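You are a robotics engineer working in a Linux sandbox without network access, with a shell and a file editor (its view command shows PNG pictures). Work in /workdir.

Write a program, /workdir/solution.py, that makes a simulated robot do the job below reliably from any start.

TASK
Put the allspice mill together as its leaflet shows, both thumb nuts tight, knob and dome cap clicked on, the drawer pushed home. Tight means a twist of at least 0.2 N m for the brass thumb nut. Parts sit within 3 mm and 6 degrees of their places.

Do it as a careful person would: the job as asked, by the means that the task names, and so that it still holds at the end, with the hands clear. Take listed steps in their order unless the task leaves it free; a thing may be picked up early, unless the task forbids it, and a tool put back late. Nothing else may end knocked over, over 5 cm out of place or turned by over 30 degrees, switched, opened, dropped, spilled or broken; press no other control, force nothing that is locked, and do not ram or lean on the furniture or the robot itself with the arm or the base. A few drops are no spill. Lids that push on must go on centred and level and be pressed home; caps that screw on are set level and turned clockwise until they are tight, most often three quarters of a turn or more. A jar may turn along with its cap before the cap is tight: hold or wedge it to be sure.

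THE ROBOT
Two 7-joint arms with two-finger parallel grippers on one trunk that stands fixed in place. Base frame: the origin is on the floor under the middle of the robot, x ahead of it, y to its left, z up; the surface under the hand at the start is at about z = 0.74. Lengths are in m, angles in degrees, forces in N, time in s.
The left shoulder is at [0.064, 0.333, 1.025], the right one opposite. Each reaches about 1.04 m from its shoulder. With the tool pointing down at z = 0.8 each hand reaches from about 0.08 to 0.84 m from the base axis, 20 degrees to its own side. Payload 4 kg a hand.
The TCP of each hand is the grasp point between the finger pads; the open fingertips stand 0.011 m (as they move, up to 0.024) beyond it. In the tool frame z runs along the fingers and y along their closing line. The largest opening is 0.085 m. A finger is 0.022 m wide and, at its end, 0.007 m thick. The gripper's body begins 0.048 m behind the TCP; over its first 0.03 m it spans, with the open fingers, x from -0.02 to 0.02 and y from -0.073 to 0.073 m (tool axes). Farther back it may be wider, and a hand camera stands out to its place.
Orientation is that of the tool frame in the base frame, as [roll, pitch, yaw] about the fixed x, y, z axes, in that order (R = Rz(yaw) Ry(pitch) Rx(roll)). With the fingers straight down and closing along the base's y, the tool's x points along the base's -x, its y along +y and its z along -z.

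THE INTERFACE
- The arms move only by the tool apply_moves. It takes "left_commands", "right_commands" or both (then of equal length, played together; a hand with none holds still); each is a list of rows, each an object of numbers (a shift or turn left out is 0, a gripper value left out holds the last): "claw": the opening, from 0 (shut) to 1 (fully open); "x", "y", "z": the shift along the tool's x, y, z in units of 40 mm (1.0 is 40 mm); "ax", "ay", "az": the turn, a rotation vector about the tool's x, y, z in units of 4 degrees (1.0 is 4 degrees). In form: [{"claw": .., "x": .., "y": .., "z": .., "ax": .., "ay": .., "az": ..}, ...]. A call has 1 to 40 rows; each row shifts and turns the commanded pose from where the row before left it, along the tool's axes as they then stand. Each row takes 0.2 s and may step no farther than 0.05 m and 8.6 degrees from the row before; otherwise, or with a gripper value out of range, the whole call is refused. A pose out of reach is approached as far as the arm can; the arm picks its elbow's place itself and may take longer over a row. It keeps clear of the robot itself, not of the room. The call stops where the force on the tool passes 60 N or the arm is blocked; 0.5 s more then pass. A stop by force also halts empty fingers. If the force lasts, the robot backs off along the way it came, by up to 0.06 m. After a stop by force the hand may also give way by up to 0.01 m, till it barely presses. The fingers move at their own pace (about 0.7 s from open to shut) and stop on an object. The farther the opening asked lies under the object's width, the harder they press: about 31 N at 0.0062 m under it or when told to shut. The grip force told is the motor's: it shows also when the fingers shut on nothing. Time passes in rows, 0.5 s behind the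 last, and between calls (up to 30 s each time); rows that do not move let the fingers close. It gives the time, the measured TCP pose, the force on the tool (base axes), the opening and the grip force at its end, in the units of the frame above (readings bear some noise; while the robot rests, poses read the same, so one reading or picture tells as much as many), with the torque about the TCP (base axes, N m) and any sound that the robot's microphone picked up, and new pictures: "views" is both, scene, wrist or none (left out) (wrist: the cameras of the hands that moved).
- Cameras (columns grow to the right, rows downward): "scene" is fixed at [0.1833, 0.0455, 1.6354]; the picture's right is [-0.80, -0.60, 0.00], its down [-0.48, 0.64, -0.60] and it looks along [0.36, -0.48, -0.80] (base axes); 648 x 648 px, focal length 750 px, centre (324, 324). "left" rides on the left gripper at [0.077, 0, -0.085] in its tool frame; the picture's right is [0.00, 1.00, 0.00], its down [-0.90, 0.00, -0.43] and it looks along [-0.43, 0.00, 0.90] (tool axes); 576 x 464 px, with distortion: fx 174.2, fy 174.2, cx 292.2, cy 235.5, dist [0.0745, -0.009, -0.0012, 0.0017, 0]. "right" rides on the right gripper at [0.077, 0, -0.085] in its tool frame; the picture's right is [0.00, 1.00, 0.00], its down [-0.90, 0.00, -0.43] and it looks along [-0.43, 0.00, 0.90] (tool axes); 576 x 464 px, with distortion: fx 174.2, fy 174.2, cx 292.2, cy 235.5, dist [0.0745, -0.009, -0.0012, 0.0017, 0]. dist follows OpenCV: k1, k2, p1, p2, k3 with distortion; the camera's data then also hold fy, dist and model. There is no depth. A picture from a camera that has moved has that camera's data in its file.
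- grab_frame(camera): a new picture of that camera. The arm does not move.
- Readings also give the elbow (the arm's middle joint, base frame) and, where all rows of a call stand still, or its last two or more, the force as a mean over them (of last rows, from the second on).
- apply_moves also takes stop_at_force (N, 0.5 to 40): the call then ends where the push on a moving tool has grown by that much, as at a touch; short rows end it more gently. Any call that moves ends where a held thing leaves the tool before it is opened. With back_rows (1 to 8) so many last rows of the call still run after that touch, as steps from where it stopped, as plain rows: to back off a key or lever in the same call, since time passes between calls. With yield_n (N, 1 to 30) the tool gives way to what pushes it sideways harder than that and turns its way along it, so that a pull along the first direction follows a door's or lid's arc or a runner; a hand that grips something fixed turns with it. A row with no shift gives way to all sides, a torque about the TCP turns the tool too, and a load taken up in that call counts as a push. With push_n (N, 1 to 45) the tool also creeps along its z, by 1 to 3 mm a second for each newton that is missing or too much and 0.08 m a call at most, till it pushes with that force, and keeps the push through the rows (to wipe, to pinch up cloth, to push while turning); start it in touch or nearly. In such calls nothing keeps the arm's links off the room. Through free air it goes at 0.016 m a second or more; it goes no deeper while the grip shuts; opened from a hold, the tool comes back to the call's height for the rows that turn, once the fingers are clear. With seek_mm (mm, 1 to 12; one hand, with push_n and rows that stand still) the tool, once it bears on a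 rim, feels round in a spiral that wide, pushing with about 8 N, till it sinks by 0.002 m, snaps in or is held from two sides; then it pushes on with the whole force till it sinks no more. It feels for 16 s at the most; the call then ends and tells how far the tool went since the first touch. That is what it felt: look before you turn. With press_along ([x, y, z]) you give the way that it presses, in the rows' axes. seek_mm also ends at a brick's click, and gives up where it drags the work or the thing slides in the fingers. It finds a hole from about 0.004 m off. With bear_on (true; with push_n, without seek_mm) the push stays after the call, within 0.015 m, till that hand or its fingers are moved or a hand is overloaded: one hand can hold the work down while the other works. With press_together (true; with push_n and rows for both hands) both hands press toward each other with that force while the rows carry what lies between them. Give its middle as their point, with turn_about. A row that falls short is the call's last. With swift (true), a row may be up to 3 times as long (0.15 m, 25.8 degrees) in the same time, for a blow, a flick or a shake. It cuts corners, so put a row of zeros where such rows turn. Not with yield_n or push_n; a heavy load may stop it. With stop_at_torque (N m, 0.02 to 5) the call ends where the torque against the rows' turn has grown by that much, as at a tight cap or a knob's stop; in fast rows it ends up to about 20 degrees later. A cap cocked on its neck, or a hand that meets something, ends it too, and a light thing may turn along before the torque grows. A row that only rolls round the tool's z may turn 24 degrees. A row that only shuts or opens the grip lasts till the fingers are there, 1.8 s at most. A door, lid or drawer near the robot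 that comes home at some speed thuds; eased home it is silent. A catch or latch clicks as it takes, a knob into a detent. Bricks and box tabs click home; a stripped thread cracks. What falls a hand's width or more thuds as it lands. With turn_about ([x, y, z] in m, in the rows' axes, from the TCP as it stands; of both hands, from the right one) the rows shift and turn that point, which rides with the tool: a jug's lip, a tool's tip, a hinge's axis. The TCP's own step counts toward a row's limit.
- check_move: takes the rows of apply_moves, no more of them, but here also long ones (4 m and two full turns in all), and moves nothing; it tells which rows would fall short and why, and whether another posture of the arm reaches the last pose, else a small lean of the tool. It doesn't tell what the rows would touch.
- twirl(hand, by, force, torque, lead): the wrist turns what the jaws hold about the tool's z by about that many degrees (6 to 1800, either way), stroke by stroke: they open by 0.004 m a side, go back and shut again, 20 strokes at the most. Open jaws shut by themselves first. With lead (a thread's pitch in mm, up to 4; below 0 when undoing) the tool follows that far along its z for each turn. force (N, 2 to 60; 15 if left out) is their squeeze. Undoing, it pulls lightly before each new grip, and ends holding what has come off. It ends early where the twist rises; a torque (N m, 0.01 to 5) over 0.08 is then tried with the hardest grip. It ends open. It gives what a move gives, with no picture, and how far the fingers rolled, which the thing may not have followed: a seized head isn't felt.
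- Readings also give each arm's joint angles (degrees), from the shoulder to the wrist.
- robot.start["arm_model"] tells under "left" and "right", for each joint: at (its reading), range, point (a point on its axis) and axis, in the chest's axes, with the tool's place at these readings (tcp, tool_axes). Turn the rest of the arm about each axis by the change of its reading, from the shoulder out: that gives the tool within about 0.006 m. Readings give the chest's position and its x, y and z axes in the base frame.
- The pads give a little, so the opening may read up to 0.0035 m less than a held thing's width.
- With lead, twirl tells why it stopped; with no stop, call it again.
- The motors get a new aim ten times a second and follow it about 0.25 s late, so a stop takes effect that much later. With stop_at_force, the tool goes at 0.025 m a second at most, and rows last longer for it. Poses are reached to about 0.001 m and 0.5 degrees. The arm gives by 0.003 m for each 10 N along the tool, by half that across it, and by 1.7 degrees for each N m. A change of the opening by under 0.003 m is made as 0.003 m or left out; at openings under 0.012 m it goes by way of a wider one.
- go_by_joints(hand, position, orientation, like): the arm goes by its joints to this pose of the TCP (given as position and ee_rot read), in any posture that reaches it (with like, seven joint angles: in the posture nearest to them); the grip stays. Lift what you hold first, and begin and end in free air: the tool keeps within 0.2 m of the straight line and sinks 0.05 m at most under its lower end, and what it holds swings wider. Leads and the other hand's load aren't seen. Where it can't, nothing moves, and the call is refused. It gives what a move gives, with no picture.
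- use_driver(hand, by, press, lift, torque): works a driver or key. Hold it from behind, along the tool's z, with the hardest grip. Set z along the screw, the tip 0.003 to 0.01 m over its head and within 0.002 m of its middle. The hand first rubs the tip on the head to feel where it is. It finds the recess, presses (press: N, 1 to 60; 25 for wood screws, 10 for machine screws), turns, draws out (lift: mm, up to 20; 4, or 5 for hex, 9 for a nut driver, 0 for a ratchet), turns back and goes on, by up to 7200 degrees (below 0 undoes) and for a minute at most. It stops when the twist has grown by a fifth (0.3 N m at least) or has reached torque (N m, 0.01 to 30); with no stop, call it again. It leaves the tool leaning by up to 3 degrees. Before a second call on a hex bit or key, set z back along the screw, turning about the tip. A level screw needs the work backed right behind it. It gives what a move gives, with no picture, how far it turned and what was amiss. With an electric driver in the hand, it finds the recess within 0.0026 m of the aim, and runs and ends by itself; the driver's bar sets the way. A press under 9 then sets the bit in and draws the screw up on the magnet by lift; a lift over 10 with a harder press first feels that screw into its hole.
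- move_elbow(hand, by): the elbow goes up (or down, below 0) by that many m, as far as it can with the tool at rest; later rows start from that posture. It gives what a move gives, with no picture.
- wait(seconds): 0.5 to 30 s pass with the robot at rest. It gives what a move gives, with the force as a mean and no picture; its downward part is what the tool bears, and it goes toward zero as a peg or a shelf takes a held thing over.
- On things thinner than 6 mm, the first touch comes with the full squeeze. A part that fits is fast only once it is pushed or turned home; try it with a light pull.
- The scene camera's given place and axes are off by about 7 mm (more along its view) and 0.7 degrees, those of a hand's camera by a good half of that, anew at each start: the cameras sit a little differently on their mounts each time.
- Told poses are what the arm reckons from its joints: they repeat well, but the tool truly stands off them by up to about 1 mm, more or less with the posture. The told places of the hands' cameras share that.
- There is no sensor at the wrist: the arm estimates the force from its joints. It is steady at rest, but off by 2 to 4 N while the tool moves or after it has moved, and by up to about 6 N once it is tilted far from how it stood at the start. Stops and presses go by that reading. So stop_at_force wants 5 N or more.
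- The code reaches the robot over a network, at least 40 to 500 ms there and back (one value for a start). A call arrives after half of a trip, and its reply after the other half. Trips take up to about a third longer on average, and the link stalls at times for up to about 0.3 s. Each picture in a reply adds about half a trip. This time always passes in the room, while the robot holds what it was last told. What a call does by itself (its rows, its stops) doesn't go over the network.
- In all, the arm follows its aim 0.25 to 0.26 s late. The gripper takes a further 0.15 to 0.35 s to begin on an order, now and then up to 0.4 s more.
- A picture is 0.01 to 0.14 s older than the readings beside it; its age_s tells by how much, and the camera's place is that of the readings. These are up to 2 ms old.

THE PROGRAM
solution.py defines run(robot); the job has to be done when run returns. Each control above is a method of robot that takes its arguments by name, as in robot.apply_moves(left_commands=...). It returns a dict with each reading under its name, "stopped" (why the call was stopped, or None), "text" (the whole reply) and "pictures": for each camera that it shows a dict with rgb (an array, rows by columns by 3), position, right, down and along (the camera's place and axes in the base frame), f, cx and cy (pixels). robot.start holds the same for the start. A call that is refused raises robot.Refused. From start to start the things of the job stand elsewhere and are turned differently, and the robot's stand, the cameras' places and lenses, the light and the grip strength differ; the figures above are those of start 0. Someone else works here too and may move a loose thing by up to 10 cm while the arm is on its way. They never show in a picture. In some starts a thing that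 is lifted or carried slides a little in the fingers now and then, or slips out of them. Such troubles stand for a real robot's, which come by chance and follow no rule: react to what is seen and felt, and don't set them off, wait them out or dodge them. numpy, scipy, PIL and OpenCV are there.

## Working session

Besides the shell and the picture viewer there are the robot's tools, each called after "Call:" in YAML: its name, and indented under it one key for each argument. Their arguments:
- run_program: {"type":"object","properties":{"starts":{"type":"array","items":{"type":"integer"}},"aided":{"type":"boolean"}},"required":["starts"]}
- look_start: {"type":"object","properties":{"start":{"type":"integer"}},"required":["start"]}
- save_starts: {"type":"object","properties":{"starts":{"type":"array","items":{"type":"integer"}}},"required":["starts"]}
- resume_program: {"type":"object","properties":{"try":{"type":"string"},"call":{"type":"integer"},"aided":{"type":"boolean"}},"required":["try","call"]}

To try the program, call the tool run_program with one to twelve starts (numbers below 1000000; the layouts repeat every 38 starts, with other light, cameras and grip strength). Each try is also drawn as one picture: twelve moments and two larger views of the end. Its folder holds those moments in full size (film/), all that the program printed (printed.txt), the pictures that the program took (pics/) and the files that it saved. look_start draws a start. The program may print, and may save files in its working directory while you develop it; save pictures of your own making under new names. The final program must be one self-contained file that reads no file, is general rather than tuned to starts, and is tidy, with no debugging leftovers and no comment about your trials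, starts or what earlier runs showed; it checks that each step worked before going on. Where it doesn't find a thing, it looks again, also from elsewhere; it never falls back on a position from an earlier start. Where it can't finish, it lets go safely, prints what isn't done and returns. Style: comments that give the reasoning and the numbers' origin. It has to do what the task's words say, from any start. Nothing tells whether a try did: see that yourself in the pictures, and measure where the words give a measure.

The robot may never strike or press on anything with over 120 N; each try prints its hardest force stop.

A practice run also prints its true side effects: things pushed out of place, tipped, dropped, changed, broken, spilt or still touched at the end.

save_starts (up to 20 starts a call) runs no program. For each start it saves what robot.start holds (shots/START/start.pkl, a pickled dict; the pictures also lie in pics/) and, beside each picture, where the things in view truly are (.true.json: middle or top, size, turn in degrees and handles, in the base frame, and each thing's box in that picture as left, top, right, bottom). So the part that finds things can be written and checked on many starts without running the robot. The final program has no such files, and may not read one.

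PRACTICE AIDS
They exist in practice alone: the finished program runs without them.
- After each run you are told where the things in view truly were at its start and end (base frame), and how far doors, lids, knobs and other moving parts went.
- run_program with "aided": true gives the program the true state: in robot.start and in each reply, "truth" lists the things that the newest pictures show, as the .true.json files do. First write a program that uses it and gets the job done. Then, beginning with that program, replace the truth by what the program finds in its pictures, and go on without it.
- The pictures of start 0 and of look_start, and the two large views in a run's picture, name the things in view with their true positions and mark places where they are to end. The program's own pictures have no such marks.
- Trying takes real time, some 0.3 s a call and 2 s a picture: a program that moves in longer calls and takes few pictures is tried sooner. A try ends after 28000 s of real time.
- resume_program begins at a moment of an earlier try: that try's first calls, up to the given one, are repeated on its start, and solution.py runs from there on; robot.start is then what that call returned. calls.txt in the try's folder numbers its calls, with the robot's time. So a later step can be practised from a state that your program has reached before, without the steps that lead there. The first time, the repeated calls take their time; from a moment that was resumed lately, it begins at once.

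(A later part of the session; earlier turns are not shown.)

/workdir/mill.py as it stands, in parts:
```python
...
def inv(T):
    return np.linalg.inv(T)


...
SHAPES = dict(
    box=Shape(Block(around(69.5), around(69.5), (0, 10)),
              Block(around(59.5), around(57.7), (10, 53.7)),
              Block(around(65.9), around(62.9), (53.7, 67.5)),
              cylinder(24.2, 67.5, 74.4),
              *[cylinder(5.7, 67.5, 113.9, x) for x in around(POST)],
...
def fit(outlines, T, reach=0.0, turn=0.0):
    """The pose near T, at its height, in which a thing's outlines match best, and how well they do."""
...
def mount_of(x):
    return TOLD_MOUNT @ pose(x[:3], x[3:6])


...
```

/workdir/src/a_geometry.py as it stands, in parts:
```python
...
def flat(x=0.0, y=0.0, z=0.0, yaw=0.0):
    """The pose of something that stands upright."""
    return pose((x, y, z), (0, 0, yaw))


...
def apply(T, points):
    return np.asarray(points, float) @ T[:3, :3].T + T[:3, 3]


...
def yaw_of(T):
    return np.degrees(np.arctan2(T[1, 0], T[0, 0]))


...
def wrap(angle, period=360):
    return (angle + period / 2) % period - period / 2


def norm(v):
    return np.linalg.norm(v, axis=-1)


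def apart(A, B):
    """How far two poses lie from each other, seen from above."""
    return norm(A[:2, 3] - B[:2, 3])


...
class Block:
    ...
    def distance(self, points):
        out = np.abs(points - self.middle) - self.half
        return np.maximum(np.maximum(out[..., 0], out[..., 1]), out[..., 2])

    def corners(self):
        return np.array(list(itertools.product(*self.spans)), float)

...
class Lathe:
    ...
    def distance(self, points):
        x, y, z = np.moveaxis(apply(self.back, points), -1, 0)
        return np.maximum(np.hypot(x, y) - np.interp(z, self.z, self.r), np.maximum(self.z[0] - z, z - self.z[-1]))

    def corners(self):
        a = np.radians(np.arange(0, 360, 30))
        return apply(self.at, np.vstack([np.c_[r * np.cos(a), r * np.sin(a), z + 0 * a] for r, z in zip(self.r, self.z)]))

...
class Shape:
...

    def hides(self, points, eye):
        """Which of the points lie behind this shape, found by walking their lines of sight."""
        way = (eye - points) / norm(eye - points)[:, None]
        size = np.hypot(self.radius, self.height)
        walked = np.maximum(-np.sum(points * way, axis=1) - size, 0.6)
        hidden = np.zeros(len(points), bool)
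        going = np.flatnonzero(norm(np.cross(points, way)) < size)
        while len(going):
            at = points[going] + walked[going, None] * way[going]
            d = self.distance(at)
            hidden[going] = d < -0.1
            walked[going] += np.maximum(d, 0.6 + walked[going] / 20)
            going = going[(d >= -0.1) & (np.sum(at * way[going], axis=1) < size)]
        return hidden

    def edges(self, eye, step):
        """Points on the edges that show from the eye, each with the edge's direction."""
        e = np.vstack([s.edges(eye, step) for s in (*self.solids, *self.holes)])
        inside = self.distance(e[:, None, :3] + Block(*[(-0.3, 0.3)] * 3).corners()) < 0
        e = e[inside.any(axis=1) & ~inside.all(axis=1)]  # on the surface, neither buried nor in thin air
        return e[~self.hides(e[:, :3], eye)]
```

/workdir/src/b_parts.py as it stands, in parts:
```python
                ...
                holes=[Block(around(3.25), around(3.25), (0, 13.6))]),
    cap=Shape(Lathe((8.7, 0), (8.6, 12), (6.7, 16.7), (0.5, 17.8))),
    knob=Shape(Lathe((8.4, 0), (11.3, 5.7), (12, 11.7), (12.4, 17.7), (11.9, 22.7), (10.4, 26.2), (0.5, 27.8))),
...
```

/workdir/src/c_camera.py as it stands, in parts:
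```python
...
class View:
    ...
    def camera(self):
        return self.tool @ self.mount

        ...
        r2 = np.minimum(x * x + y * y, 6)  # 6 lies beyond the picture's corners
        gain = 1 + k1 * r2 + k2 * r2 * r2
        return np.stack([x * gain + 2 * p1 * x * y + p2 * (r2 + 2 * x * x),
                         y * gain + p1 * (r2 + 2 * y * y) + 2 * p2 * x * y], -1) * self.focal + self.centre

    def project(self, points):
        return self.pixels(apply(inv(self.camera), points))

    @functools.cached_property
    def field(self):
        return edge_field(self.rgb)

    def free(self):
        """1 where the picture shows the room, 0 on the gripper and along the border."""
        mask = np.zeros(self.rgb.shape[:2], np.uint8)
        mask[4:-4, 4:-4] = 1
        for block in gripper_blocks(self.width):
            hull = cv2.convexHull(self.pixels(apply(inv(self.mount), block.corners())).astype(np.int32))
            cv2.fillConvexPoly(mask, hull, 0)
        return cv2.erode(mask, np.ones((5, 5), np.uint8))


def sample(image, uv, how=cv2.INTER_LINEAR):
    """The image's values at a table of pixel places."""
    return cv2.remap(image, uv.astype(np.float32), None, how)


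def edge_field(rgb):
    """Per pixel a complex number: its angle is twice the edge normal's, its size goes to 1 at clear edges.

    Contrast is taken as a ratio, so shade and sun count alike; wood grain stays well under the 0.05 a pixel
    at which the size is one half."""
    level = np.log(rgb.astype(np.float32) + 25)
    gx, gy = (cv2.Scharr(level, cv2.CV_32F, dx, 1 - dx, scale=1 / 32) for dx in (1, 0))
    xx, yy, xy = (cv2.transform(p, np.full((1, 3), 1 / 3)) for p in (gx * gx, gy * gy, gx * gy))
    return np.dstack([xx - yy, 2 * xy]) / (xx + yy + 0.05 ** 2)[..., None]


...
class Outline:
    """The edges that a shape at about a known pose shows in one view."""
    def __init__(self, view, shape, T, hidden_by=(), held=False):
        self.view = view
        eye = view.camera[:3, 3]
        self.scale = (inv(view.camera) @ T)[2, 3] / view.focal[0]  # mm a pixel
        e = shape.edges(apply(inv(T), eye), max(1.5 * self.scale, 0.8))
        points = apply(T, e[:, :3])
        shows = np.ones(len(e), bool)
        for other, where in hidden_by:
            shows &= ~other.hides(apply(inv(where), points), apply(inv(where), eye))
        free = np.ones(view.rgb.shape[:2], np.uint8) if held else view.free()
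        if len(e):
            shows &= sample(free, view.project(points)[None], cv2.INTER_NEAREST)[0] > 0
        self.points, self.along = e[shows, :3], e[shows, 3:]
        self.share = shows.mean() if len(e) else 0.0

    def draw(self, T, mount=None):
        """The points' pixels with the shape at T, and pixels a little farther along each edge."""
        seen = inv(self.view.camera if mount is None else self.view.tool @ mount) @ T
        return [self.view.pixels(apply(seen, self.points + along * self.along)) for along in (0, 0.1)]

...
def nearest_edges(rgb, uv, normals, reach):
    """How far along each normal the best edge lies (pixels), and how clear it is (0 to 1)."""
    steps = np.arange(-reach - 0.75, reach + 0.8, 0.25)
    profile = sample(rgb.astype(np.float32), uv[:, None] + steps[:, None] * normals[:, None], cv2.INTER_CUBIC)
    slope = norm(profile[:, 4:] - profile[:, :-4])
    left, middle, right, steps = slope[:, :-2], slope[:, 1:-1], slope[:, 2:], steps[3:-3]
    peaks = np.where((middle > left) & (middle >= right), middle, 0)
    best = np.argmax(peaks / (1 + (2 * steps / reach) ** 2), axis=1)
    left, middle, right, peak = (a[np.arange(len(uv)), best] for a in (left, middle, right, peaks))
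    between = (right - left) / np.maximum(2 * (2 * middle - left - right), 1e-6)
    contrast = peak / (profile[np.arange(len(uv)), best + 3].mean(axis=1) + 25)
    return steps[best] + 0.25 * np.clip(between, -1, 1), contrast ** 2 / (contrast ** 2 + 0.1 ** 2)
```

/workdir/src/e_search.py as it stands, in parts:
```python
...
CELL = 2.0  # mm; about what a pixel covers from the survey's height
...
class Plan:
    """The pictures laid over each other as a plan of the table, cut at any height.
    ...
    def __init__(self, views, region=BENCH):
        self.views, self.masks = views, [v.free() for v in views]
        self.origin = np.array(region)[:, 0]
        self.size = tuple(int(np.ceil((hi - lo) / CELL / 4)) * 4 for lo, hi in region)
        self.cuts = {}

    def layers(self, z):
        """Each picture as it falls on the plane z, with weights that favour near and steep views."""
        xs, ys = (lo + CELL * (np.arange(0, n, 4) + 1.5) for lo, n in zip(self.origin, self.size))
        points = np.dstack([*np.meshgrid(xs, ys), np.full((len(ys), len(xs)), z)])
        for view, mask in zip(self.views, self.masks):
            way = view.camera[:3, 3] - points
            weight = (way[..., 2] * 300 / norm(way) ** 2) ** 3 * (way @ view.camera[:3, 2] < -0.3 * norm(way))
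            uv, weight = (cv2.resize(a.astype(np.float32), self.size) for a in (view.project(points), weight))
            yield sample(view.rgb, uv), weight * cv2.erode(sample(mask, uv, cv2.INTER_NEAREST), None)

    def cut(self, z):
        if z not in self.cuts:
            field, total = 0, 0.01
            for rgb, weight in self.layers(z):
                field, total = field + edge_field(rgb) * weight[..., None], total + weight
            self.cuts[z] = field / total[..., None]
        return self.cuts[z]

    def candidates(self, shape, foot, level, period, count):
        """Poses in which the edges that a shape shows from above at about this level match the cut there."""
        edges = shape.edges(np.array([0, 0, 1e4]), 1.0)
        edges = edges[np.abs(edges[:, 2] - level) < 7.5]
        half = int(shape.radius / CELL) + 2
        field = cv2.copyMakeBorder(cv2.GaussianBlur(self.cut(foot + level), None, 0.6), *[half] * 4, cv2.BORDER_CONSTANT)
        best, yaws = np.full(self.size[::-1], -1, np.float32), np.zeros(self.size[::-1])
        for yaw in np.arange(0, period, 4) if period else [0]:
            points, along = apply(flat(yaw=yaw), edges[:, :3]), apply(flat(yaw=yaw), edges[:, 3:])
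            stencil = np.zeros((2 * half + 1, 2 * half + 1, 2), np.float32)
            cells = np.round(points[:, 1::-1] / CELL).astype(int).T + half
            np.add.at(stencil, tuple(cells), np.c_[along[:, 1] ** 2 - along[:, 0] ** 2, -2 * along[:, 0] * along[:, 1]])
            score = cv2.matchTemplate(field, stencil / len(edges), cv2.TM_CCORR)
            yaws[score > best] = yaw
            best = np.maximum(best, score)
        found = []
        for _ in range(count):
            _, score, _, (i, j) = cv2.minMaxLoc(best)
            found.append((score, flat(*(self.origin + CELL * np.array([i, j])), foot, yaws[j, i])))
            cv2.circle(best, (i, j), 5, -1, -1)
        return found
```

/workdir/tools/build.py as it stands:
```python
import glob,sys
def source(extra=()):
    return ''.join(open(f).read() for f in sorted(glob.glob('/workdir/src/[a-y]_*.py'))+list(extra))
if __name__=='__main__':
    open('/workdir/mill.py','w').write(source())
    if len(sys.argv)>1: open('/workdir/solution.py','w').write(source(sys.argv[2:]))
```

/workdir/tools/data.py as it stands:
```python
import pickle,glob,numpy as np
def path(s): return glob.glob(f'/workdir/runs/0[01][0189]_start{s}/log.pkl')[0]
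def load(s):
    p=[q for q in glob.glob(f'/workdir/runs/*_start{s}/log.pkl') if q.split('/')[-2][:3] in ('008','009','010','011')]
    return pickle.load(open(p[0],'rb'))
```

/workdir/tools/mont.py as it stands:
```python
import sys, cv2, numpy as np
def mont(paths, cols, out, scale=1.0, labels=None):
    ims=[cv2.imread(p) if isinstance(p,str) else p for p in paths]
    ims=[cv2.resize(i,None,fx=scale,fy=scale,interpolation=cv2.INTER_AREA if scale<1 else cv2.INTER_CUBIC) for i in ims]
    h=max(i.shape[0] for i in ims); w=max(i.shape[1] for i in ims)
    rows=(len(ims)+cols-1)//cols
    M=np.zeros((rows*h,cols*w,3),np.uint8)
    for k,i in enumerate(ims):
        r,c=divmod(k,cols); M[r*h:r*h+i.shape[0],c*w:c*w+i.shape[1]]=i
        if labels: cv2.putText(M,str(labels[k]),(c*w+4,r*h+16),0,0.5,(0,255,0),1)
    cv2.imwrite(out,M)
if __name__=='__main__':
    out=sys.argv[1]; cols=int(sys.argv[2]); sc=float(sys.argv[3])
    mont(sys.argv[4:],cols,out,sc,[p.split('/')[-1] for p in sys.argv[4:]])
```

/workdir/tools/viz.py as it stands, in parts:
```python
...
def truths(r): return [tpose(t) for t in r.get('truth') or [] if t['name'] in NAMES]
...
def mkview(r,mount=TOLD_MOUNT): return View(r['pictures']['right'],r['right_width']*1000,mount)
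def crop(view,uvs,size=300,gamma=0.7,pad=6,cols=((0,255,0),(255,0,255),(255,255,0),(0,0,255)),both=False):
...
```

```bash
cd /workdir; python3 - <<'E'
s=open('/workdir/src/e_search.py').read()
a=s.index('    def candidates(')
s=s[:a]+'''    def candidates(self, shape, foot, levels, period, count):
        """Poses in which the edges that a shape has at these levels match the cuts there."""
        edges = np.vstack([s.edges(np.array([0, 0, 1e4]), 1.0) for s in (*shape.solids, *shape.holes)])
        edges = edges[(shape.on_surface(edges[:, :3])) & (np.abs(edges[:, 5]) < 0.1)]
        layers = [edges[np.abs(edges[:, 2] - level) < 2.5] for level in levels]
        half = int(shape.radius / CELL) + 2
        fields = [cv2.copyMakeBorder(self.cut(foot + level), *[half] * 4, cv2.BORDER_CONSTANT) for level in levels]
        best, yaws = np.full(self.size[::-1], -1, np.float32), np.zeros(self.size[::-1])
        for yaw in np.arange(0, period, 5) if period else [0]:
            score = 0
            for field, layer in zip(fields, layers):
                points, along = apply(flat(yaw=yaw), layer[:, :3]), apply(flat(yaw=yaw), layer[:, 3:])
                stencil = np.zeros((2 * half + 1, 2 * half + 1, 2), np.float32)
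                cells = np.round(points[:, 1::-1] / CELL).astype(int).T + half
                np.add.at(stencil, tuple(cells), np.c_[along[:, 1] ** 2 - along[:, 0] ** 2, -2 * along[:, 0] * along[:, 1]])
                score = score + cv2.matchTemplate(field, stencil / sum(map(len, layers)), cv2.TM_CCORR)
            yaws[score > best] = yaw
            best = np.maximum(best, score)
        found = []
        for _ in range(count):
            _, score, _, (i, j) = cv2.minMaxLoc(best)
            found.append((score, flat(*(self.origin + CELL * np.array([i, j])), foot, yaws[j, i])))
            cv2.circle(best, (i, j), 6, -1, -1)
        return found


def best_outlines(views, shape, T, hidden_by=(), count=4):
    """The shape's outlines in the views that show it largest and most freely."""
    middle = apply(T, (0, 0, shape.height / 2))

    def merit(view):
        way = view.camera[:3, 3] - middle
        u, v = view.project(middle).astype(int)
        inside = way @ view.camera[:3, 2] < -40 and 0 <= v < view.rgb.shape[0] and 0 <= u < view.rgb.shape[1]
        return way[2] / norm(way) ** 2 if inside and view.free[v, u] else 0

    ranked = sorted(((merit(v), i) for i, v in enumerate(views)), reverse=True)
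    outlines = (Outline(views[i], shape, T, hidden_by) for m, i in ranked if m > 0.4 * ranked[0][0])
    return list(itertools.islice((o for o in outlines if o.share > 0.5), count))


def tint(outlines, T):
    """A thing's colour against the table around it: log ratios of brightness, red to green and blue to green."""
    ratios = []
    for outline in outlines:
        view = outline.view
        hull = cv2.convexHull(outline.draw(T)[0].astype(np.float32))
        x, y, w, h = cv2.boundingRect(hull)
        x, y = max(x - 12, 0), max(y - 12, 0)
        window = np.s_[y:y + h + 24, x:x + w + 24]
        rgb, free = view.rgb[window], view.free[window] > 0
        mask = cv2.fillConvexPoly(np.zeros(free.shape, np.uint8), np.round(hull - (x, y)).astype(np.int32), 1)
        inside, outside = cv2.erode(mask, None) > 0, free & (cv2.dilate(mask, None, iterations=3) == 0)
        if inside.any() and outside.any():
            ratios.append(np.log((np.median(rgb[inside], axis=0) + 10) / (np.median(rgb[outside], axis=0) + 10)))
    r, g, b = np.median(ratios, axis=0) if ratios else np.zeros(3)
    return np.array([g, r - g, b - g])
'''
s=s.replace("self.views, self.masks = views, [v.free() for v in views]","self.views = views").replace("for view, mask in zip(self.views, self.masks):","for view in self.views:").replace("sample(mask, uv,","sample(view.free, uv,")
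s=s.replace("self.cuts[z] = field / total[..., None]","self.cuts[z] = cv2.GaussianBlur(field / total[..., None], None, 0.6)")
open('/workdir/src/e_search.py','w').write(s)
s=open('/workdir/src/c_camera.py').read()
s=s.replace("    def free(self):","    @functools.cached_property\n    def free(self):").replace("else view.free()","else view.free")
open('/workdir/src/c_camera.py','w').write(s)
s=open('/workdir/src/a_geometry.py').read()
s=s.replace('''        inside = self.distance(e[:, None, :3] + Block(*[(-0.3, 0.3)] * 3).corners()) < 0
        e = e[inside.any(axis=1) & ~inside.all(axis=1)]  # on the surface, neither buried nor in thin air
''','''        e = e[self.on_surface(e[:, :3])]
''').replace('''    def hides(''','''    def on_surface(self, points):
        """Which points are neither buried nor in thin air."""
        inside = self.distance(points[:, None] + Block(*[(-0.3, 0.3)] * 3).corners()) < 0
        return inside.any(axis=1) & ~inside.all(axis=1)

    def hides(''')
open('/workdir/src/a_geometry.py','w').write(s)
E
python3 tools/build.py
cat > tmp/d2.py <<'E'
import sys; sys.path.insert(0,'/workdir/tools')
from viz import *
import time
from multiprocessing import Pool
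D=pickle.load(open('/workdir/tmp/dims.pkl','rb'))
SPEC=dict(box=(0,(67.5,),180,2),burr=(0,(20,),0,6),hopper=(0,(46,),0,3),bridge=(23,(7.7,),180,3),nut=(0,(13.7,),0,8),bush=(0,(20,),0,8),ring=(0,(13.7,),0,4),crank=(0,(4.5,13.7),360,6),cap=(0,(13.7,),0,10),knob=(0,(20,),0,10),drawer=(0,(39,),180,3))
def work(s):
    log=load(s)[1:10]; t0=time.time()
    m=D['S'][s]['m']
    V=[mkview(r,mount_of(m)) for t,r in log]
    P=Plan(V); TT={}
    for t,r in log:
        for n,T in truths(r): TT[n,round(T[0,3]),round(T[1,3])]=T
    out=[]
    for n,(f,l,p,c) in SPEC.items():
        for rank,(sc,T) in enumerate(P.candidates(SHAPES[n],739.5+f,l,p,c)):
            for flip in ((0,180) if n in('box','drawer') else (0,)):
                T1=T@flat(0,27 if flip and n=='drawer' else 0,0,flip) if n!='drawer' or not flip else T@flat(0,20.5,0,180)
                O=best_outlines(V,SHAPES[n],T1); T2,q=fit(O,T1,3 if n!='drawer' else 6,4 if p else 0)
                near=min(TT,key=lambda k:apart(TT[k],T2)); d=apart(TT[near],T2); dy=wrap(yaw_of(T2)-yaw_of(TT[near]),180 if n=='bridge' else 360)
                out.append(dict(s=s,n=n,rank=rank,sc=sc,q=q,t=tint(O,T2),near=near[0] if d<40 else '-',d=d,dy=dy,ok=near[0]==n and d<4 and (not p or abs(dy)<6),T=T2,nv=len(O)))
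    return out,time.time()-t0,TT
with Pool(2) as p: R=p.map(work,range(38))
pickle.dump(R,open('/workdir/tmp/d2.pkl','wb')); print(np.mean([r[1] for r in R]))
E
export OMP_NUM_THREADS=1 OPENBLAS_NUM_THREADS=1; python3 tmp/d2.py
cat > tmp/d3.py <<'E'
import pickle,numpy as np
np.set_printoptions(precision=2,suppress=True,linewidth=170)
R=pickle.load(open('/workdir/tmp/d2.pkl','rb')); A=[c for r in R for c in r[0]]
for n in dict.fromkeys(c['n'] for c in A):
    T=[c for c in A if c['n']==n and c['ok']]; F=[c for c in A if c['n']==n and not c['ok']]
    t=np.array([c['t'] for c in T]); mu=np.median(t,0); sd=t.std(0)
    print(n,len(T),'missing',[s for s in range(38) if sum(c['s']==s for c in T)<1+(n=='nut')],'maxrank',max(c['rank'] for c in T),'q',np.percentile([c['q'] for c in T],[0,10,50]),'d',np.percentile([c['d'] for c in T],[50,100]),'tint',mu,sd,t.min(0),t.max(0))
    F.sort(key=lambda c:-(c['q']-0.02*np.sum(((c['t']-mu)/np.maximum(sd,.03))**2)/3))
    print('    ',' | '.join(f"{c['s']} {c['near']} d{c['d']:.0f} q{c['q']:.2f} {c['t']}" for c in F[:4]))
E
python3 tmp/d3.py
```

```text
9.68966123304869
box 38 missing [] maxrank 0 q [0.5  0.55 0.6 ] d [0.97 2.14] tint [-0.7   0.14  0.05] [0.06 0.02 0.03] [-0.83  0.1  -0.04] [-0.54  0.21  0.13]
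     37 box d1 q0.69 [-0.71  0.16  0.05] | 17 box d1 q0.68 [-0.72  0.15  0.08] | 24 box d1 q0.68 [-0.73  0.11  0.11] | 19 box d2 q0.65 [-0.68  0.12  0.07]
burr 37 missing [7] maxrank 0 q [0.44 0.49 0.55] d [0.79 3.27] tint [-0.57 -0.01  0.04] [0.05 0.02 0.03] [-0.75 -0.03 -0.05] [-0.51  0.04  0.11]
     7 burr d4 q0.47 [-0.64  0.    0.04] | 6 burr d9 q0.34 [-0.55  0.04 -0.01] | 9 - d415 q0.35 [-0.51  0.03 -0.07] | 21 - d299 q0.35 [-0.54  0.04 -0.07]
hopper 38 missing [] maxrank 0 q [0.64 0.66 0.72] d [1.13 3.23] tint [-0.96  0.39 -0.3 ] [0.12 0.08 0.09] [-1.18  0.2  -0.49] [-0.71  0.53 -0.12]
     21 hopper d11 q0.29 [-0.95  0.35 -0.44] | 7 hopper d10 q0.23 [-0.81  0.3  -0.25] | 35 - d128 q0.30 [-0.61  0.27 -0.13] | 0 drawer d21 q0.27 [-0.87  0.14 -0.18]
bridge 38 missing [] maxrank 0 q [0.6  0.63 0.71] d [0.96 2.98] tint [-0.64 -0.17  0.28] [0.06 0.02 0.01] [-0.74 -0.22  0.24] [-0.42 -0.14  0.32]
     31 bridge d8 q0.51 [-0.72 -0.16  0.29] | 37 bridge d12 q0.49 [-0.59 -0.17  0.28] | 5 bridge d17 q0.47 [-0.62 -0.19  0.3 ] | 19 bridge d16 q0.47 [-0.66 -0.17  0.29]
nut 76 missing [] maxrank 2 q [0.51 0.61 0.7 ] d [1.05 3.36] tint [-0.17  0.1  -0.58] [0.18 0.07 0.15] [-0.51 -0.17 -0.72] [0.33 0.18 0.11]
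     24 knob d2 q0.65 [-0.75  0.17 -0.  ] | 29 knob d1 q0.62 [-0.74  0.15 -0.02] | 13 knob d2 q0.60 [-0.69  0.15 -0.  ] | 14 knob d1 q0.59 [-0.81  0.14 -0.06]
bush 38 missing [] maxrank 0 q [0.49 0.53 0.63] d [0.96 3.37] tint [-0.27  0.12 -0.53] [0.12 0.04 0.08] [-0.46  0.02 -0.66] [ 0.04  0.2  -0.26]
     30 nut d3 q0.42 [-0.21  0.1  -0.59] | 37 nut d2 q0.42 [-0.17  0.11 -0.62] | 32 - d44 q0.41 [-0.23  0.11 -0.46] | 31 nut d1 q0.41 [-0.08  0.11 -0.62]
ring 38 missing [] maxrank 1 q [0.72 0.75 0.79] d [0.9  3.04] tint [-0.81  0.66  0.1 ] [0.08 0.06 0.03] [-0.88  0.46  0.03] [-0.56  0.71  0.17]
     8 knob d7 q0.37 [-0.75  0.18 -0.02] | 26 knob d6 q0.43 [-0.62  0.16 -0.03] | 7 burr d2 q0.56 [-0.77  0.02  0.02] | 16 burr d2 q0.58 [-0.79  0.01  0.01]
crank 36 missing [4, 11] maxrank 4 q [0.33 0.36 0.47] d [0.99 1.79] tint [-0.04 -0.09  0.18] [0.12 0.02 0.03] [-0.28 -0.15  0.12] [ 0.28 -0.05  0.27]
     11 crank d4 q0.47 [-0.28 -0.04  0.13] | 29 - d75 q0.38 [-0.11 -0.07  0.17] | 20 - d70 q0.38 [ 0.12 -0.08  0.2 ] | 0 - d71 q0.37 [ 0.08 -0.11  0.2 ]/workdir/mill.py:518: RuntimeWarning: invalid value encountered in divide
  score = score + cv2.matchTemplate(field, stencil / sum(map(len, layers)), cv2.TM_CCORR)
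/workdir/mill.py:518: RuntimeWarning: invalid value encountered in divide
  score = score + cv2.matchTemplate(field, stencil / sum(map(len, layers)), cv2.TM_CCORR)
numpy/_core/fromnumeric.py:3860: RuntimeWarning: Mean of empty slice.
  return _methods._mean(a, axis=axis, dtype=dtype,
numpy/_core/_methods.py:144: RuntimeWarning: invalid value encountered in scalar divide
  ret = ret.dtype.type(ret / rcount)
numpy/_core/_methods.py:222: RuntimeWarning: Degrees of freedom <= 0 for slice
  ret = _var(a, axis=axis, dtype=dtype, out=out, ddof=ddof,
numpy/_core/_methods.py:180: RuntimeWarning: invalid value encountered in divide
  arrmean = um.true_divide(arrmean, div, out=arrmean,
numpy/_core/_methods.py:214: RuntimeWarning: invalid value encountered in scalar divide
  ret = ret.dtype.type(ret / rcount)
Traceback (most recent call last):
  File "/workdir/tmp/d3.py", line 7, in <module>
    print(n,len(T),'missing',[s for s in range(38) if sum(c['s']==s for c in T)<1+(n=='nut')],'maxrank',max(c['rank'] for c in T),'q',np.percentile([c['q'] for c in T],[0,10,50]),'d',np.percentile([c['d'] for c in T],[50,100]),'tint',mu,sd,t.min(0),t.max(0))
                                                                                                        ~~~^^^^^^^^^^^^^^^^^^^^^^
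ValueError: max() iterable argument is empty
```

```bash
cd /workdir; sed -i 's/cap=Shape(Lathe((8.7, 0), (8.6, 12),/cap=Shape(Lathe((8.6, 0), (8.7, 12),/' src/b_parts.py; python3 tools/build.py; export OMP_NUM_THREADS=1 OPENBLAS_NUM_THREADS=1; sed -i "s/crank=(0,(4.5,13.7),360,6)/crank=(0,(4.5,13.7),360,10)/" tmp/d2.py; python3 tmp/d2.py; python3 tmp/d3.py | tail -8
cat > tmp/d4.py <<'E'
import sys; sys.path.insert(0,'/workdir/tools')
from viz import *
D=pickle.load(open('/workdir/tmp/dims.pkl','rb')); ims=[]
for s in (4,11,8,9):
    log=load(s)[1:10]; V=[mkview(r,mount_of(D['S'][s]['m'])) for t,r in log]
    T=[T for t,r in log for n,T in truths(r) if n=='crank'][0]
    for o in best_outlines(V,SHAPES['crank'],T): ims.append(crop(o.view,[o.draw(T)[0]],220,1.0,both=True))
mont(ims,4,'tmp/a.png')
E
python3 tmp/d4.py
```

```text
10.609246674336886
crank 36 missing [4, 11] maxrank 4 q [0.33 0.36 0.47] d [0.99 1.79] tint [-0.04 -0.09  0.18] [0.12 0.02 0.03] [-0.28 -0.15  0.12] [ 0.28 -0.05  0.27]
     11 crank d4 q0.47 [-0.28 -0.04  0.13] | 29 - d75 q0.38 [-0.11 -0.07  0.17] | 20 - d70 q0.38 [ 0.12 -0.08  0.2 ] | 0 - d71 q0.37 [ 0.08 -0.11  0.2 ]
cap 38 missing [] maxrank 4 q [0.72 0.75 0.8 ] d [0.93 2.54] tint [-1.07 -0.04  0.13] [0.09 0.04 0.05] [-1.27 -0.08  0.03] [-0.83  0.16  0.21]
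     31 - d63 q0.55 [-0.85  0.06  0.02] | 36 - d64 q0.57 [-0.95  0.08 -0.03] | 32 - d309 q0.36 [-0.9  -0.1   0.17] | 11 - d304 q0.28 [-1.2  -0.04  0.1 ]
knob 38 missing [] maxrank 4 q [0.63 0.7  0.76] d [0.81 3.11] tint [-0.75  0.16  0.01] [0.07 0.02 0.03] [-0.92  0.12 -0.07] [-0.59  0.24  0.08]
     7 burr d5 q0.47 [-0.83  0.04 -0.03] | 14 burr d3 q0.44 [-0.76  0.03  0.  ] | 8 burr d2 q0.45 [-0.74  0.01  0.06] | 9 burr d3 q0.42 [-0.81  0.02 -0.04]
drawer 41 missing [] maxrank 2 q [0.54 0.55 0.63] d [1.5 3.2] tint [-0.75  0.15 -0.14] [0.09 0.03 0.06] [-0.97  0.11 -0.27] [-0.63  0.27 -0.05]
     3 drawer d23 q0.58 [-0.63  0.15 -0.07] | 13 drawer d22 q0.57 [-0.82  0.17 -0.19] | 20 drawer d23 q0.54 [-0.72  0.15 -0.1 ] | 19 drawer d22 q0.59 [-0.86  0.21 -0.26]
```

View /workdir/tmp/a.png

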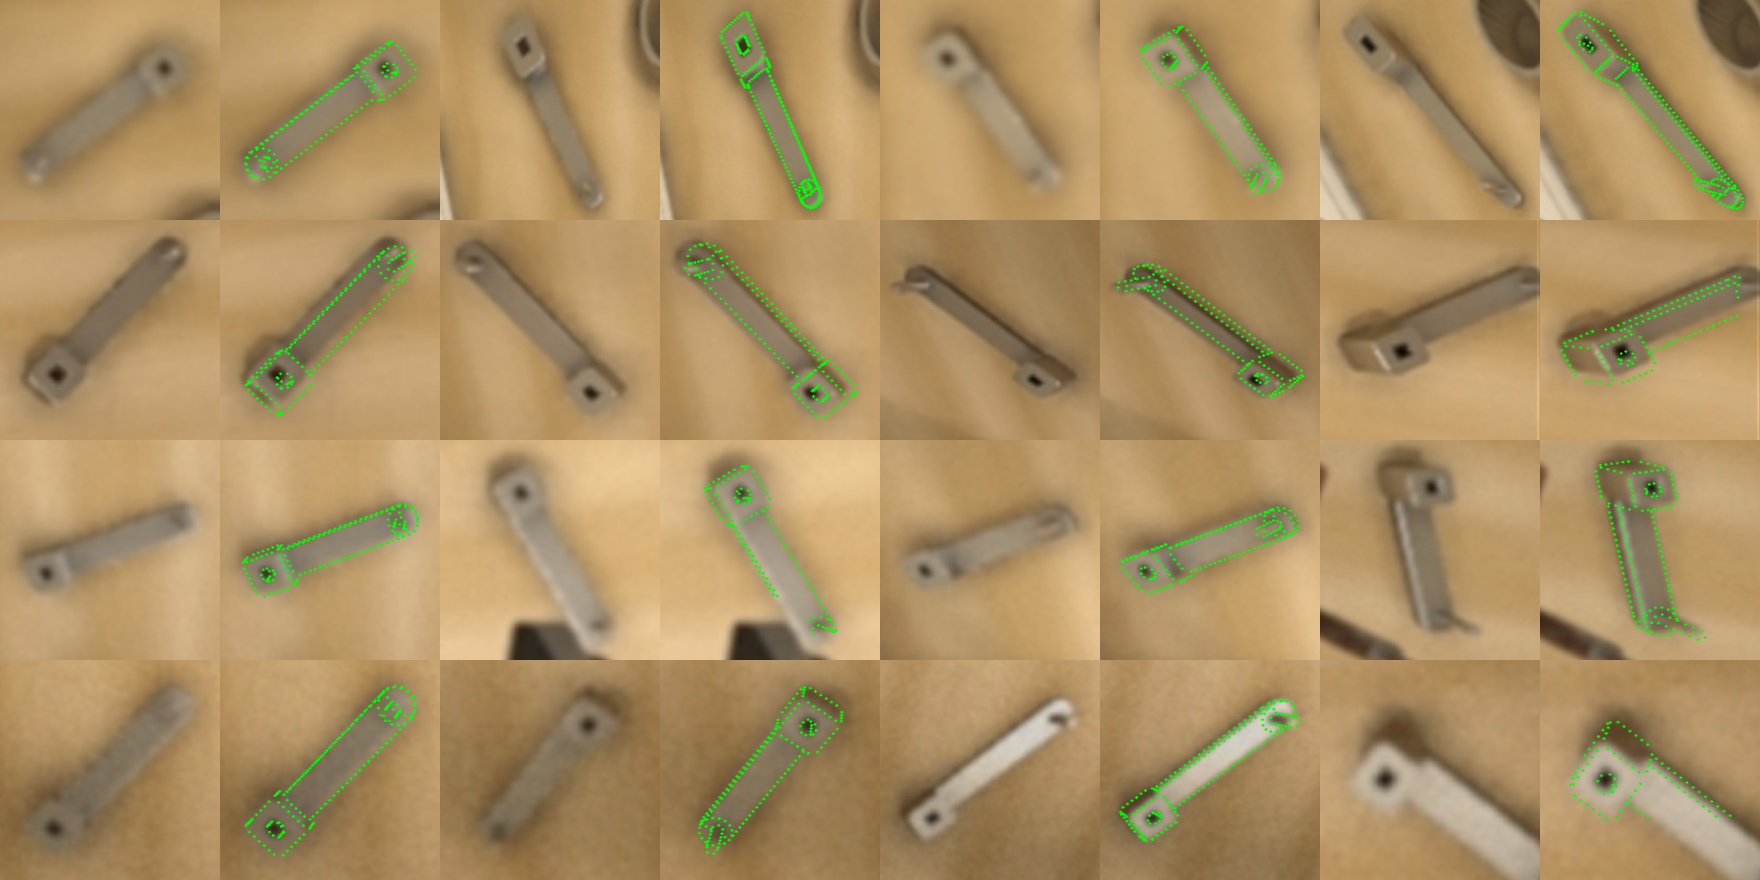

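```bash
cd /workdir; python3 - <<'E'
s=open('/workdir/src/c_camera.py').read()
s=s.replace('''def edge_field(rgb):''','''# Brightness and two colour differences. Hue counts more than in plain RGB, as steel is about as bright as the wood.
CHANNELS = np.array([[1 / 3, 1 / 3, 1 / 3], [1, 0, -1], [0.5, -1, 0.5]])


def edge_field(rgb):''')
s=s.replace("level = np.log(rgb.astype(np.float32) + 25)","level = cv2.transform(np.log(rgb.astype(np.float32) + 25), CHANNELS)").replace("np.full((1, 3), 1 / 3)","np.ones((1, 3))")
s=s.replace("    slope = norm(profile[:, 4:] - profile[:, :-4])","    slope = norm((profile[:, 4:] - profile[:, :-4]) @ CHANNELS.T)").replace("contrast ** 2 + 0.1 ** 2","contrast ** 2 + 0.06 ** 2")
open('/workdir/src/c_camera.py','w').write(s)
s=open('/workdir/src/e_search.py').read()
s+='''

def contrast(views, shape, T, bright, dark, channel=0):
    """How much brighter a thing is at some of its points than at others, in the views that show them all."""
    points, found = np.array([*bright, *dark], float), []
    for view in views:
        uv = view.project(apply(T, points))[None]
        if sample(view.free, uv, cv2.INTER_NEAREST).all() and not shape.hides(points, apply(inv(T), view.camera[:3, 3])).any():
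            level = (np.log(sample(view.rgb, uv)[0] + 25.0) @ CHANNELS.T)[:, channel]
            found.append(level[:len(bright)].mean() - level[len(bright):].mean())
    return float(np.median(found)) if found else None
'''
open('/workdir/src/e_search.py','w').write(s)
s=open('/workdir/tmp/d2.py').read()
s=s.replace("out.append(dict(","""mk=None
                if n=='box': mk=contrast(V,SHAPES[n],T2,[(x,-63,60.5) for x in range(-26,27,4)],[(x,-63,60.5) for x in (-55,-50,-45,-40,40,45,50,55)])
                if n=='crank': mk=contrast([o.view for o in O],SHAPES[n],T2,[(6,6,13.7),(-6,6,13.7),(6,-6,13.7),(-6,-6,13.7)],[(0,0,13.7)])
                if n=='drawer': mk=contrast([o.view for o in O],SHAPES[n],T2,[(0,-45,31.5),(3,-45,31),(-3,-45,31)],[(20,-45,31),(-20,-45,31)],1)
                if n in('nut','bush','ring','cap','knob'): h=SHAPES[n].height+.1; r=SHAPES[n].radius*.72; mk=contrast([o.view for o in O],SHAPES[n],T2,[(r,0,h),(-r,0,h),(0,r,h),(0,-r,h)],[(0,0,h)])
                out.append(dict(mk=mk,""")
open('/workdir/tmp/d2.py','w').write(s)
s=open('/workdir/tmp/d3.py').read()
s=s.replace("{c['t']}\"","{c['t']} {c['mk'] and round(c['mk'],2)}\"")
s+='''    m=[c['mk'] for c in T if c['mk'] is not None]
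    if m: print('     mark',len(m),np.percentile(m,[0,10,50,100]),'false',np.percentile([c['mk'] for c in F if c['mk'] is not None and (c['near']==n or n=='crank')] or [0],[0,50,90,100]))
'''
open('/workdir/tmp/d3.py','w').write(s)
E
python3 tools/build.py; export OMP_NUM_THREADS=1 OPENBLAS_NUM_THREADS=1; python3 tmp/d2.py; python3 tmp/d3.py
```

```text
10.109682453306098
box 38 missing [] maxrank 0 q [0.55 0.6  0.64] d [0.99 2.15] tint [-0.7   0.14  0.05] [0.06 0.02 0.03] [-0.83  0.1  -0.04] [-0.54  0.21  0.13]
     37 box d1 q0.72 [-0.71  0.16  0.05] None | 17 box d1 q0.72 [-0.72  0.15  0.08] -0.05 | 24 box d1 q0.73 [-0.73  0.11  0.11] None | 19 box d2 q0.68 [-0.68  0.12  0.07] -0.06
     mark 33 [-0.11 -0.06  0.15  0.37] false [-0.56 -0.06  0.04  0.33]
burr 37 missing [7] maxrank 0 q [0.49 0.55 0.6 ] d [0.78 3.25] tint [-0.57 -0.01  0.03] [0.05 0.02 0.04] [-0.7  -0.03 -0.05] [-0.51  0.04  0.1 ]
     7 burr d4 q0.51 [-0.64  0.01  0.04] None | 6 burr d9 q0.37 [-0.56  0.04 -0.01] None | 4 hopper d3 q0.34 [-0.66 -0.05  0.02] None | 9 - d414 q0.34 [-0.51  0.03 -0.07] None
hopper 39 missing [] maxrank 2 q [0.51 0.75 0.8 ] d [1.09 3.32] tint [-0.96  0.38 -0.3 ] [0.12 0.08 0.1 ] [-1.18  0.2  -0.48] [-0.7   0.53 -0.12]
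     18 hopper d7 q0.44 [-0.81  0.34 -0.29] None | 31 hopper d9 q0.36 [-0.94  0.29 -0.34] None | 21 hopper d12 q0.33 [-0.94  0.35 -0.45] None | 2 hopper d10 q0.30 [-0.98  0.36 -0.38] None
bridge 38 missing [] maxrank 0 q [0.7  0.71 0.77] d [0.94 2.96] tint [-0.64 -0.17  0.28] [0.06 0.02 0.02] [-0.74 -0.22  0.24] [-0.42 -0.14  0.32]
     5 bridge d10 q0.55 [-0.64 -0.18  0.29] None | 16 bridge d11 q0.55 [-0.61 -0.18  0.3 ] None | 11 bridge d10 q0.55 [-0.67 -0.19  0.29] None | 37 bridge d12 q0.54 [-0.59 -0.17  0.28] None
nut 76 missing [] maxrank 1 q [0.64 0.75 0.8 ] d [0.99 3.34] tint [-0.17  0.1  -0.58] [0.18 0.07 0.15] [-0.51 -0.17 -0.72] [0.33 0.18 0.11]
     28 bush d1 q0.54 [-0.27  0.1  -0.41] 0.53 | 13 bush d3 q0.50 [-0.3   0.1  -0.41] 0.77 | 24 knob d2 q0.65 [-0.75  0.16 -0.  ] 0.02 | 4 bush d4 q0.47 [-0.18  0.09 -0.38] 0.24
     mark 76 [0.51 0.68 0.88 1.44] false [0. 0. 0. 0.]
bush 38 missing [] maxrank 0 q [0.56 0.65 0.75] d [0.96 3.32] tint [-0.26  0.12 -0.53] [0.12 0.04 0.08] [-0.46  0.01 -0.66] [ 0.05  0.2  -0.26]
     30 nut d3 q0.59 [-0.22  0.1  -0.58] 0.39 | 32 - d44 q0.54 [-0.23  0.11 -0.46] -0.59 | 36 nut d3 q0.53 [-0.06  0.07 -0.56] 0.73 | 26 - d45 q0.51 [-0.14  0.13 -0.45] -0.59
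     mark 38 [0.71 0.86 1.02 1.45] false [0. 0. 0. 0.]
ring 38 missing [] maxrank 0 q [0.81 0.83 0.86] d [0.9  2.83] tint [-0.81  0.66  0.1 ] [0.08 0.06 0.03] [-0.88  0.46  0.03] [-0.56  0.71  0.17]
     7 burr d2 q0.59 [-0.77  0.02  0.02] 0.12 | 22 burr d2 q0.58 [-0.64  0.01  0.06] 0.05 | 16 burr d2 q0.59 [-0.79  0.01  0.  ] 0.02 | 31 burr d4 q0.58 [-0.74  0.01  0.01] 0.29
     mark 38 [0.79 0.87 1.03 1.34] false [0. 0. 0. 0.]
crank 37 missing [11] maxrank 1 q [0.41 0.46 0.55] d [0.92 1.77] tint [-0.05 -0.09  0.18] [0.12 0.02 0.03] [-0.28 -0.15  0.12] [ 0.28 -0.05  0.27]
     11 crank d4 q0.52 [-0.28 -0.04  0.13] 0.82 | 29 - d75 q0.43 [-0.11 -0.07  0.17] 0.1 | 28 - d65 q0.40 [-0.01 -0.09  0.2 ] 0.02 | 1 - d70 q0.41 [-0.01 -0.06  0.16] 0.06
     mark 37 [0.56 0.69 1.05 1.77] false [-0.28 -0.    0.2   1.03]
cap 38 missing [] maxrank 4 q [0.74 0.76 0.82] d [0.93 2.55] tint [-1.07 -0.05  0.13] [0.09 0.04 0.05] [-1.27 -0.08  0.03] [-0.82  0.16  0.21]
     31 - d63 q0.59 [-0.85  0.06  0.01] 0.42 | 36 - d64 q0.61 [-0.94  0.08 -0.03] 0.37 | 11 - d306 q0.45 [-1.13 -0.08  0.18] -0.12 | 32 - d310 q0.43 [-0.88 -0.1   0.2 ] -0.15
     mark 38 [-0.17  0.01  0.16  0.26] false [0. 0. 0. 0.]
knob 38 missing [] maxrank 4 q [0.65 0.72 0.78] d [0.82 3.12] tint [-0.75  0.16  0.01] [0.07 0.02 0.03] [-0.92  0.13 -0.07] [-0.59  0.24  0.08]
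     7 burr d4 q0.47 [-0.84  0.04 -0.03] 0.24 | 14 burr d3 q0.45 [-0.76  0.02  0.  ] 0.21 | 8 burr d2 q0.47 [-0.74  0.01  0.06] 0.18 | 9 burr d3 q0.43 [-0.81  0.02 -0.03] 0.18
     mark 38 [-0.08  0.01  0.07  0.24] false [0. 0. 0. 0.]
drawer 42 missing [] maxrank 2 q [0.56 0.6  0.67] d [1.5  3.57] tint [-0.75  0.15 -0.14] [0.09 0.03 0.06] [-0.97  0.11 -0.27] [-0.63  0.27 -0.05]
     3 drawer d23 q0.60 [-0.63  0.15 -0.06] 0.04 | 13 drawer d22 q0.58 [-0.82  0.17 -0.19] -0.0 | 19 drawer d22 q0.61 [-0.86  0.2  -0.26] 0.05 | 37 drawer d24 q0.55 [-0.83  0.15 -0.13] -0.0
     mark 42 [0.22 0.26 0.43 0.7 ] false [-0.07  0.01  0.05  0.21]
```

```bash
cd /workdir; export OMP_NUM_THREADS=1 OPENBLAS_NUM_THREADS=1
cat > tmp/d5.py <<'E'
import sys; sys.path.insert(0,'/workdir/tools')
from viz import *
D=pickle.load(open('/workdir/tmp/dims.pkl','rb')); R=pickle.load(open('/workdir/tmp/d2.pkl','rb'))
f=lambda v:'  -  ' if v is None else f'{v:5.2f}'
for s in range(38):
    log=load(s)[1:10]; V=[mkview(r,mount_of(D['S'][s]['m'])) for t,r in log]
    T=[c for c in R[s][0] if c['n']=='box' and c['ok']][0]['T']; S=SHAPES['box']; o=[]
    for Tq in (T,T@flat(yaw=180)):
        o.append(f(contrast(V,S,Tq,[(x,-57.8,z) for x in (-48,-38,38,48) for z in (18,26)],[(x,-57.8,z) for x in (-12,0,12) for z in (18,26)])))
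    print(s,*o,end=' | ' if s%5<4 else '\n')
E
python3 tmp/d5.py
cat > tmp/o1.py <<'E'
import sys; sys.path.insert(0,'/workdir/tools')
from viz import *
import time
D=pickle.load(open('/workdir/tmp/dims.pkl','rb'))
ims=[]
for s in map(int,sys.argv[1].split(',')):
    log=load(s)[1:10]; V=[mkview(r,mount_of(D['S'][s]['m'])) for t,r in log]
    P=Plan(V,((250,1030),(-800,110))); t0=time.time()
    L=list(P.layers(740)); W=sum(w for r,w in L)+1e-6; ortho=(sum(r*w[...,None] for r,w in L)/W[...,None]).astype(np.uint8)
    zs=np.arange(740,1020,5); cost=[]
    for z in zs:
        A=[];Ws=[]
        for rgb,w in P.layers(z):
            g=np.log(cv2.cvtColor(rgb,cv2.COLOR_RGB2GRAY).astype(np.float32)+25); g=cv2.GaussianBlur(g,None,0.8); g=g-cv2.blur(g,(7,7))
            g=g/np.sqrt(cv2.blur(g*g,(7,7))+0.03**2); m=(cv2.erode(w,np.ones((7,7)))>0.03).astype(np.float32)
            A.append(g*m); Ws.append(m)
        n=sum(Ws); S=sum(A); c=cv2.blur(S*S-sum(a*a for a in A),(7,7))/np.maximum(n*(n-1),6)
        cost.append(c.astype(np.float16))
    cost=np.array(cost); best=cost.max(0); H=zs[cost.argmax(0)]
    col=cv2.applyColorMap(((H-740)/280*255).astype(np.uint8),cv2.COLORMAP_TURBO); col[best<0.3]=0
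    print(s,time.time()-t0)
    ims.append(np.hstack([np.rot90(ortho[...,::-1])[:,::-1],np.rot90(col)[:,::-1]]).copy())
mont(ims,2,'tmp/a.png',1,sys.argv[1].split(','))
E
python3 tmp/o1.py 24,26,37,8,31,36
```

```text
0  0.67   -   | 1  0.30   -   | 2  0.32   -   | 3   -   -0.03 | 4  0.46   -  
5  0.31   -   | 6   -     -   | 7  0.32   -   | 8   -    0.01 | 9  0.17   -  
10  0.30   -   | 11  0.14  0.02 | 12  0.65   -   | 13  0.26   -   | 14  0.31   -  
15  0.42   -   | 16  0.37   -   | 17  0.13  0.01 | 18   -   -0.02 | 19  0.37 -0.02
20  0.26   -   | 21  0.34 -0.04 | 22   -   -0.01 | 23  0.38   -   | 24  0.43   -  
25  0.43  0.00 | 26  0.25   -   | 27  0.42   -   | 28  0.17   -   | 29  0.29   -  
30  0.20  0.02 | 31   -   -0.02 | 32  0.25   -   | 33  0.45  0.03 | 34  0.32   -  
35  0.29   -   | 36  0.25   -   | 37  0.41   -   | 24 2.522275447845459
26 2.453861951828003
37 2.622154474258423
8 2.327913999557495
31 2.4027621746063232
36 2.4403038024902344
```

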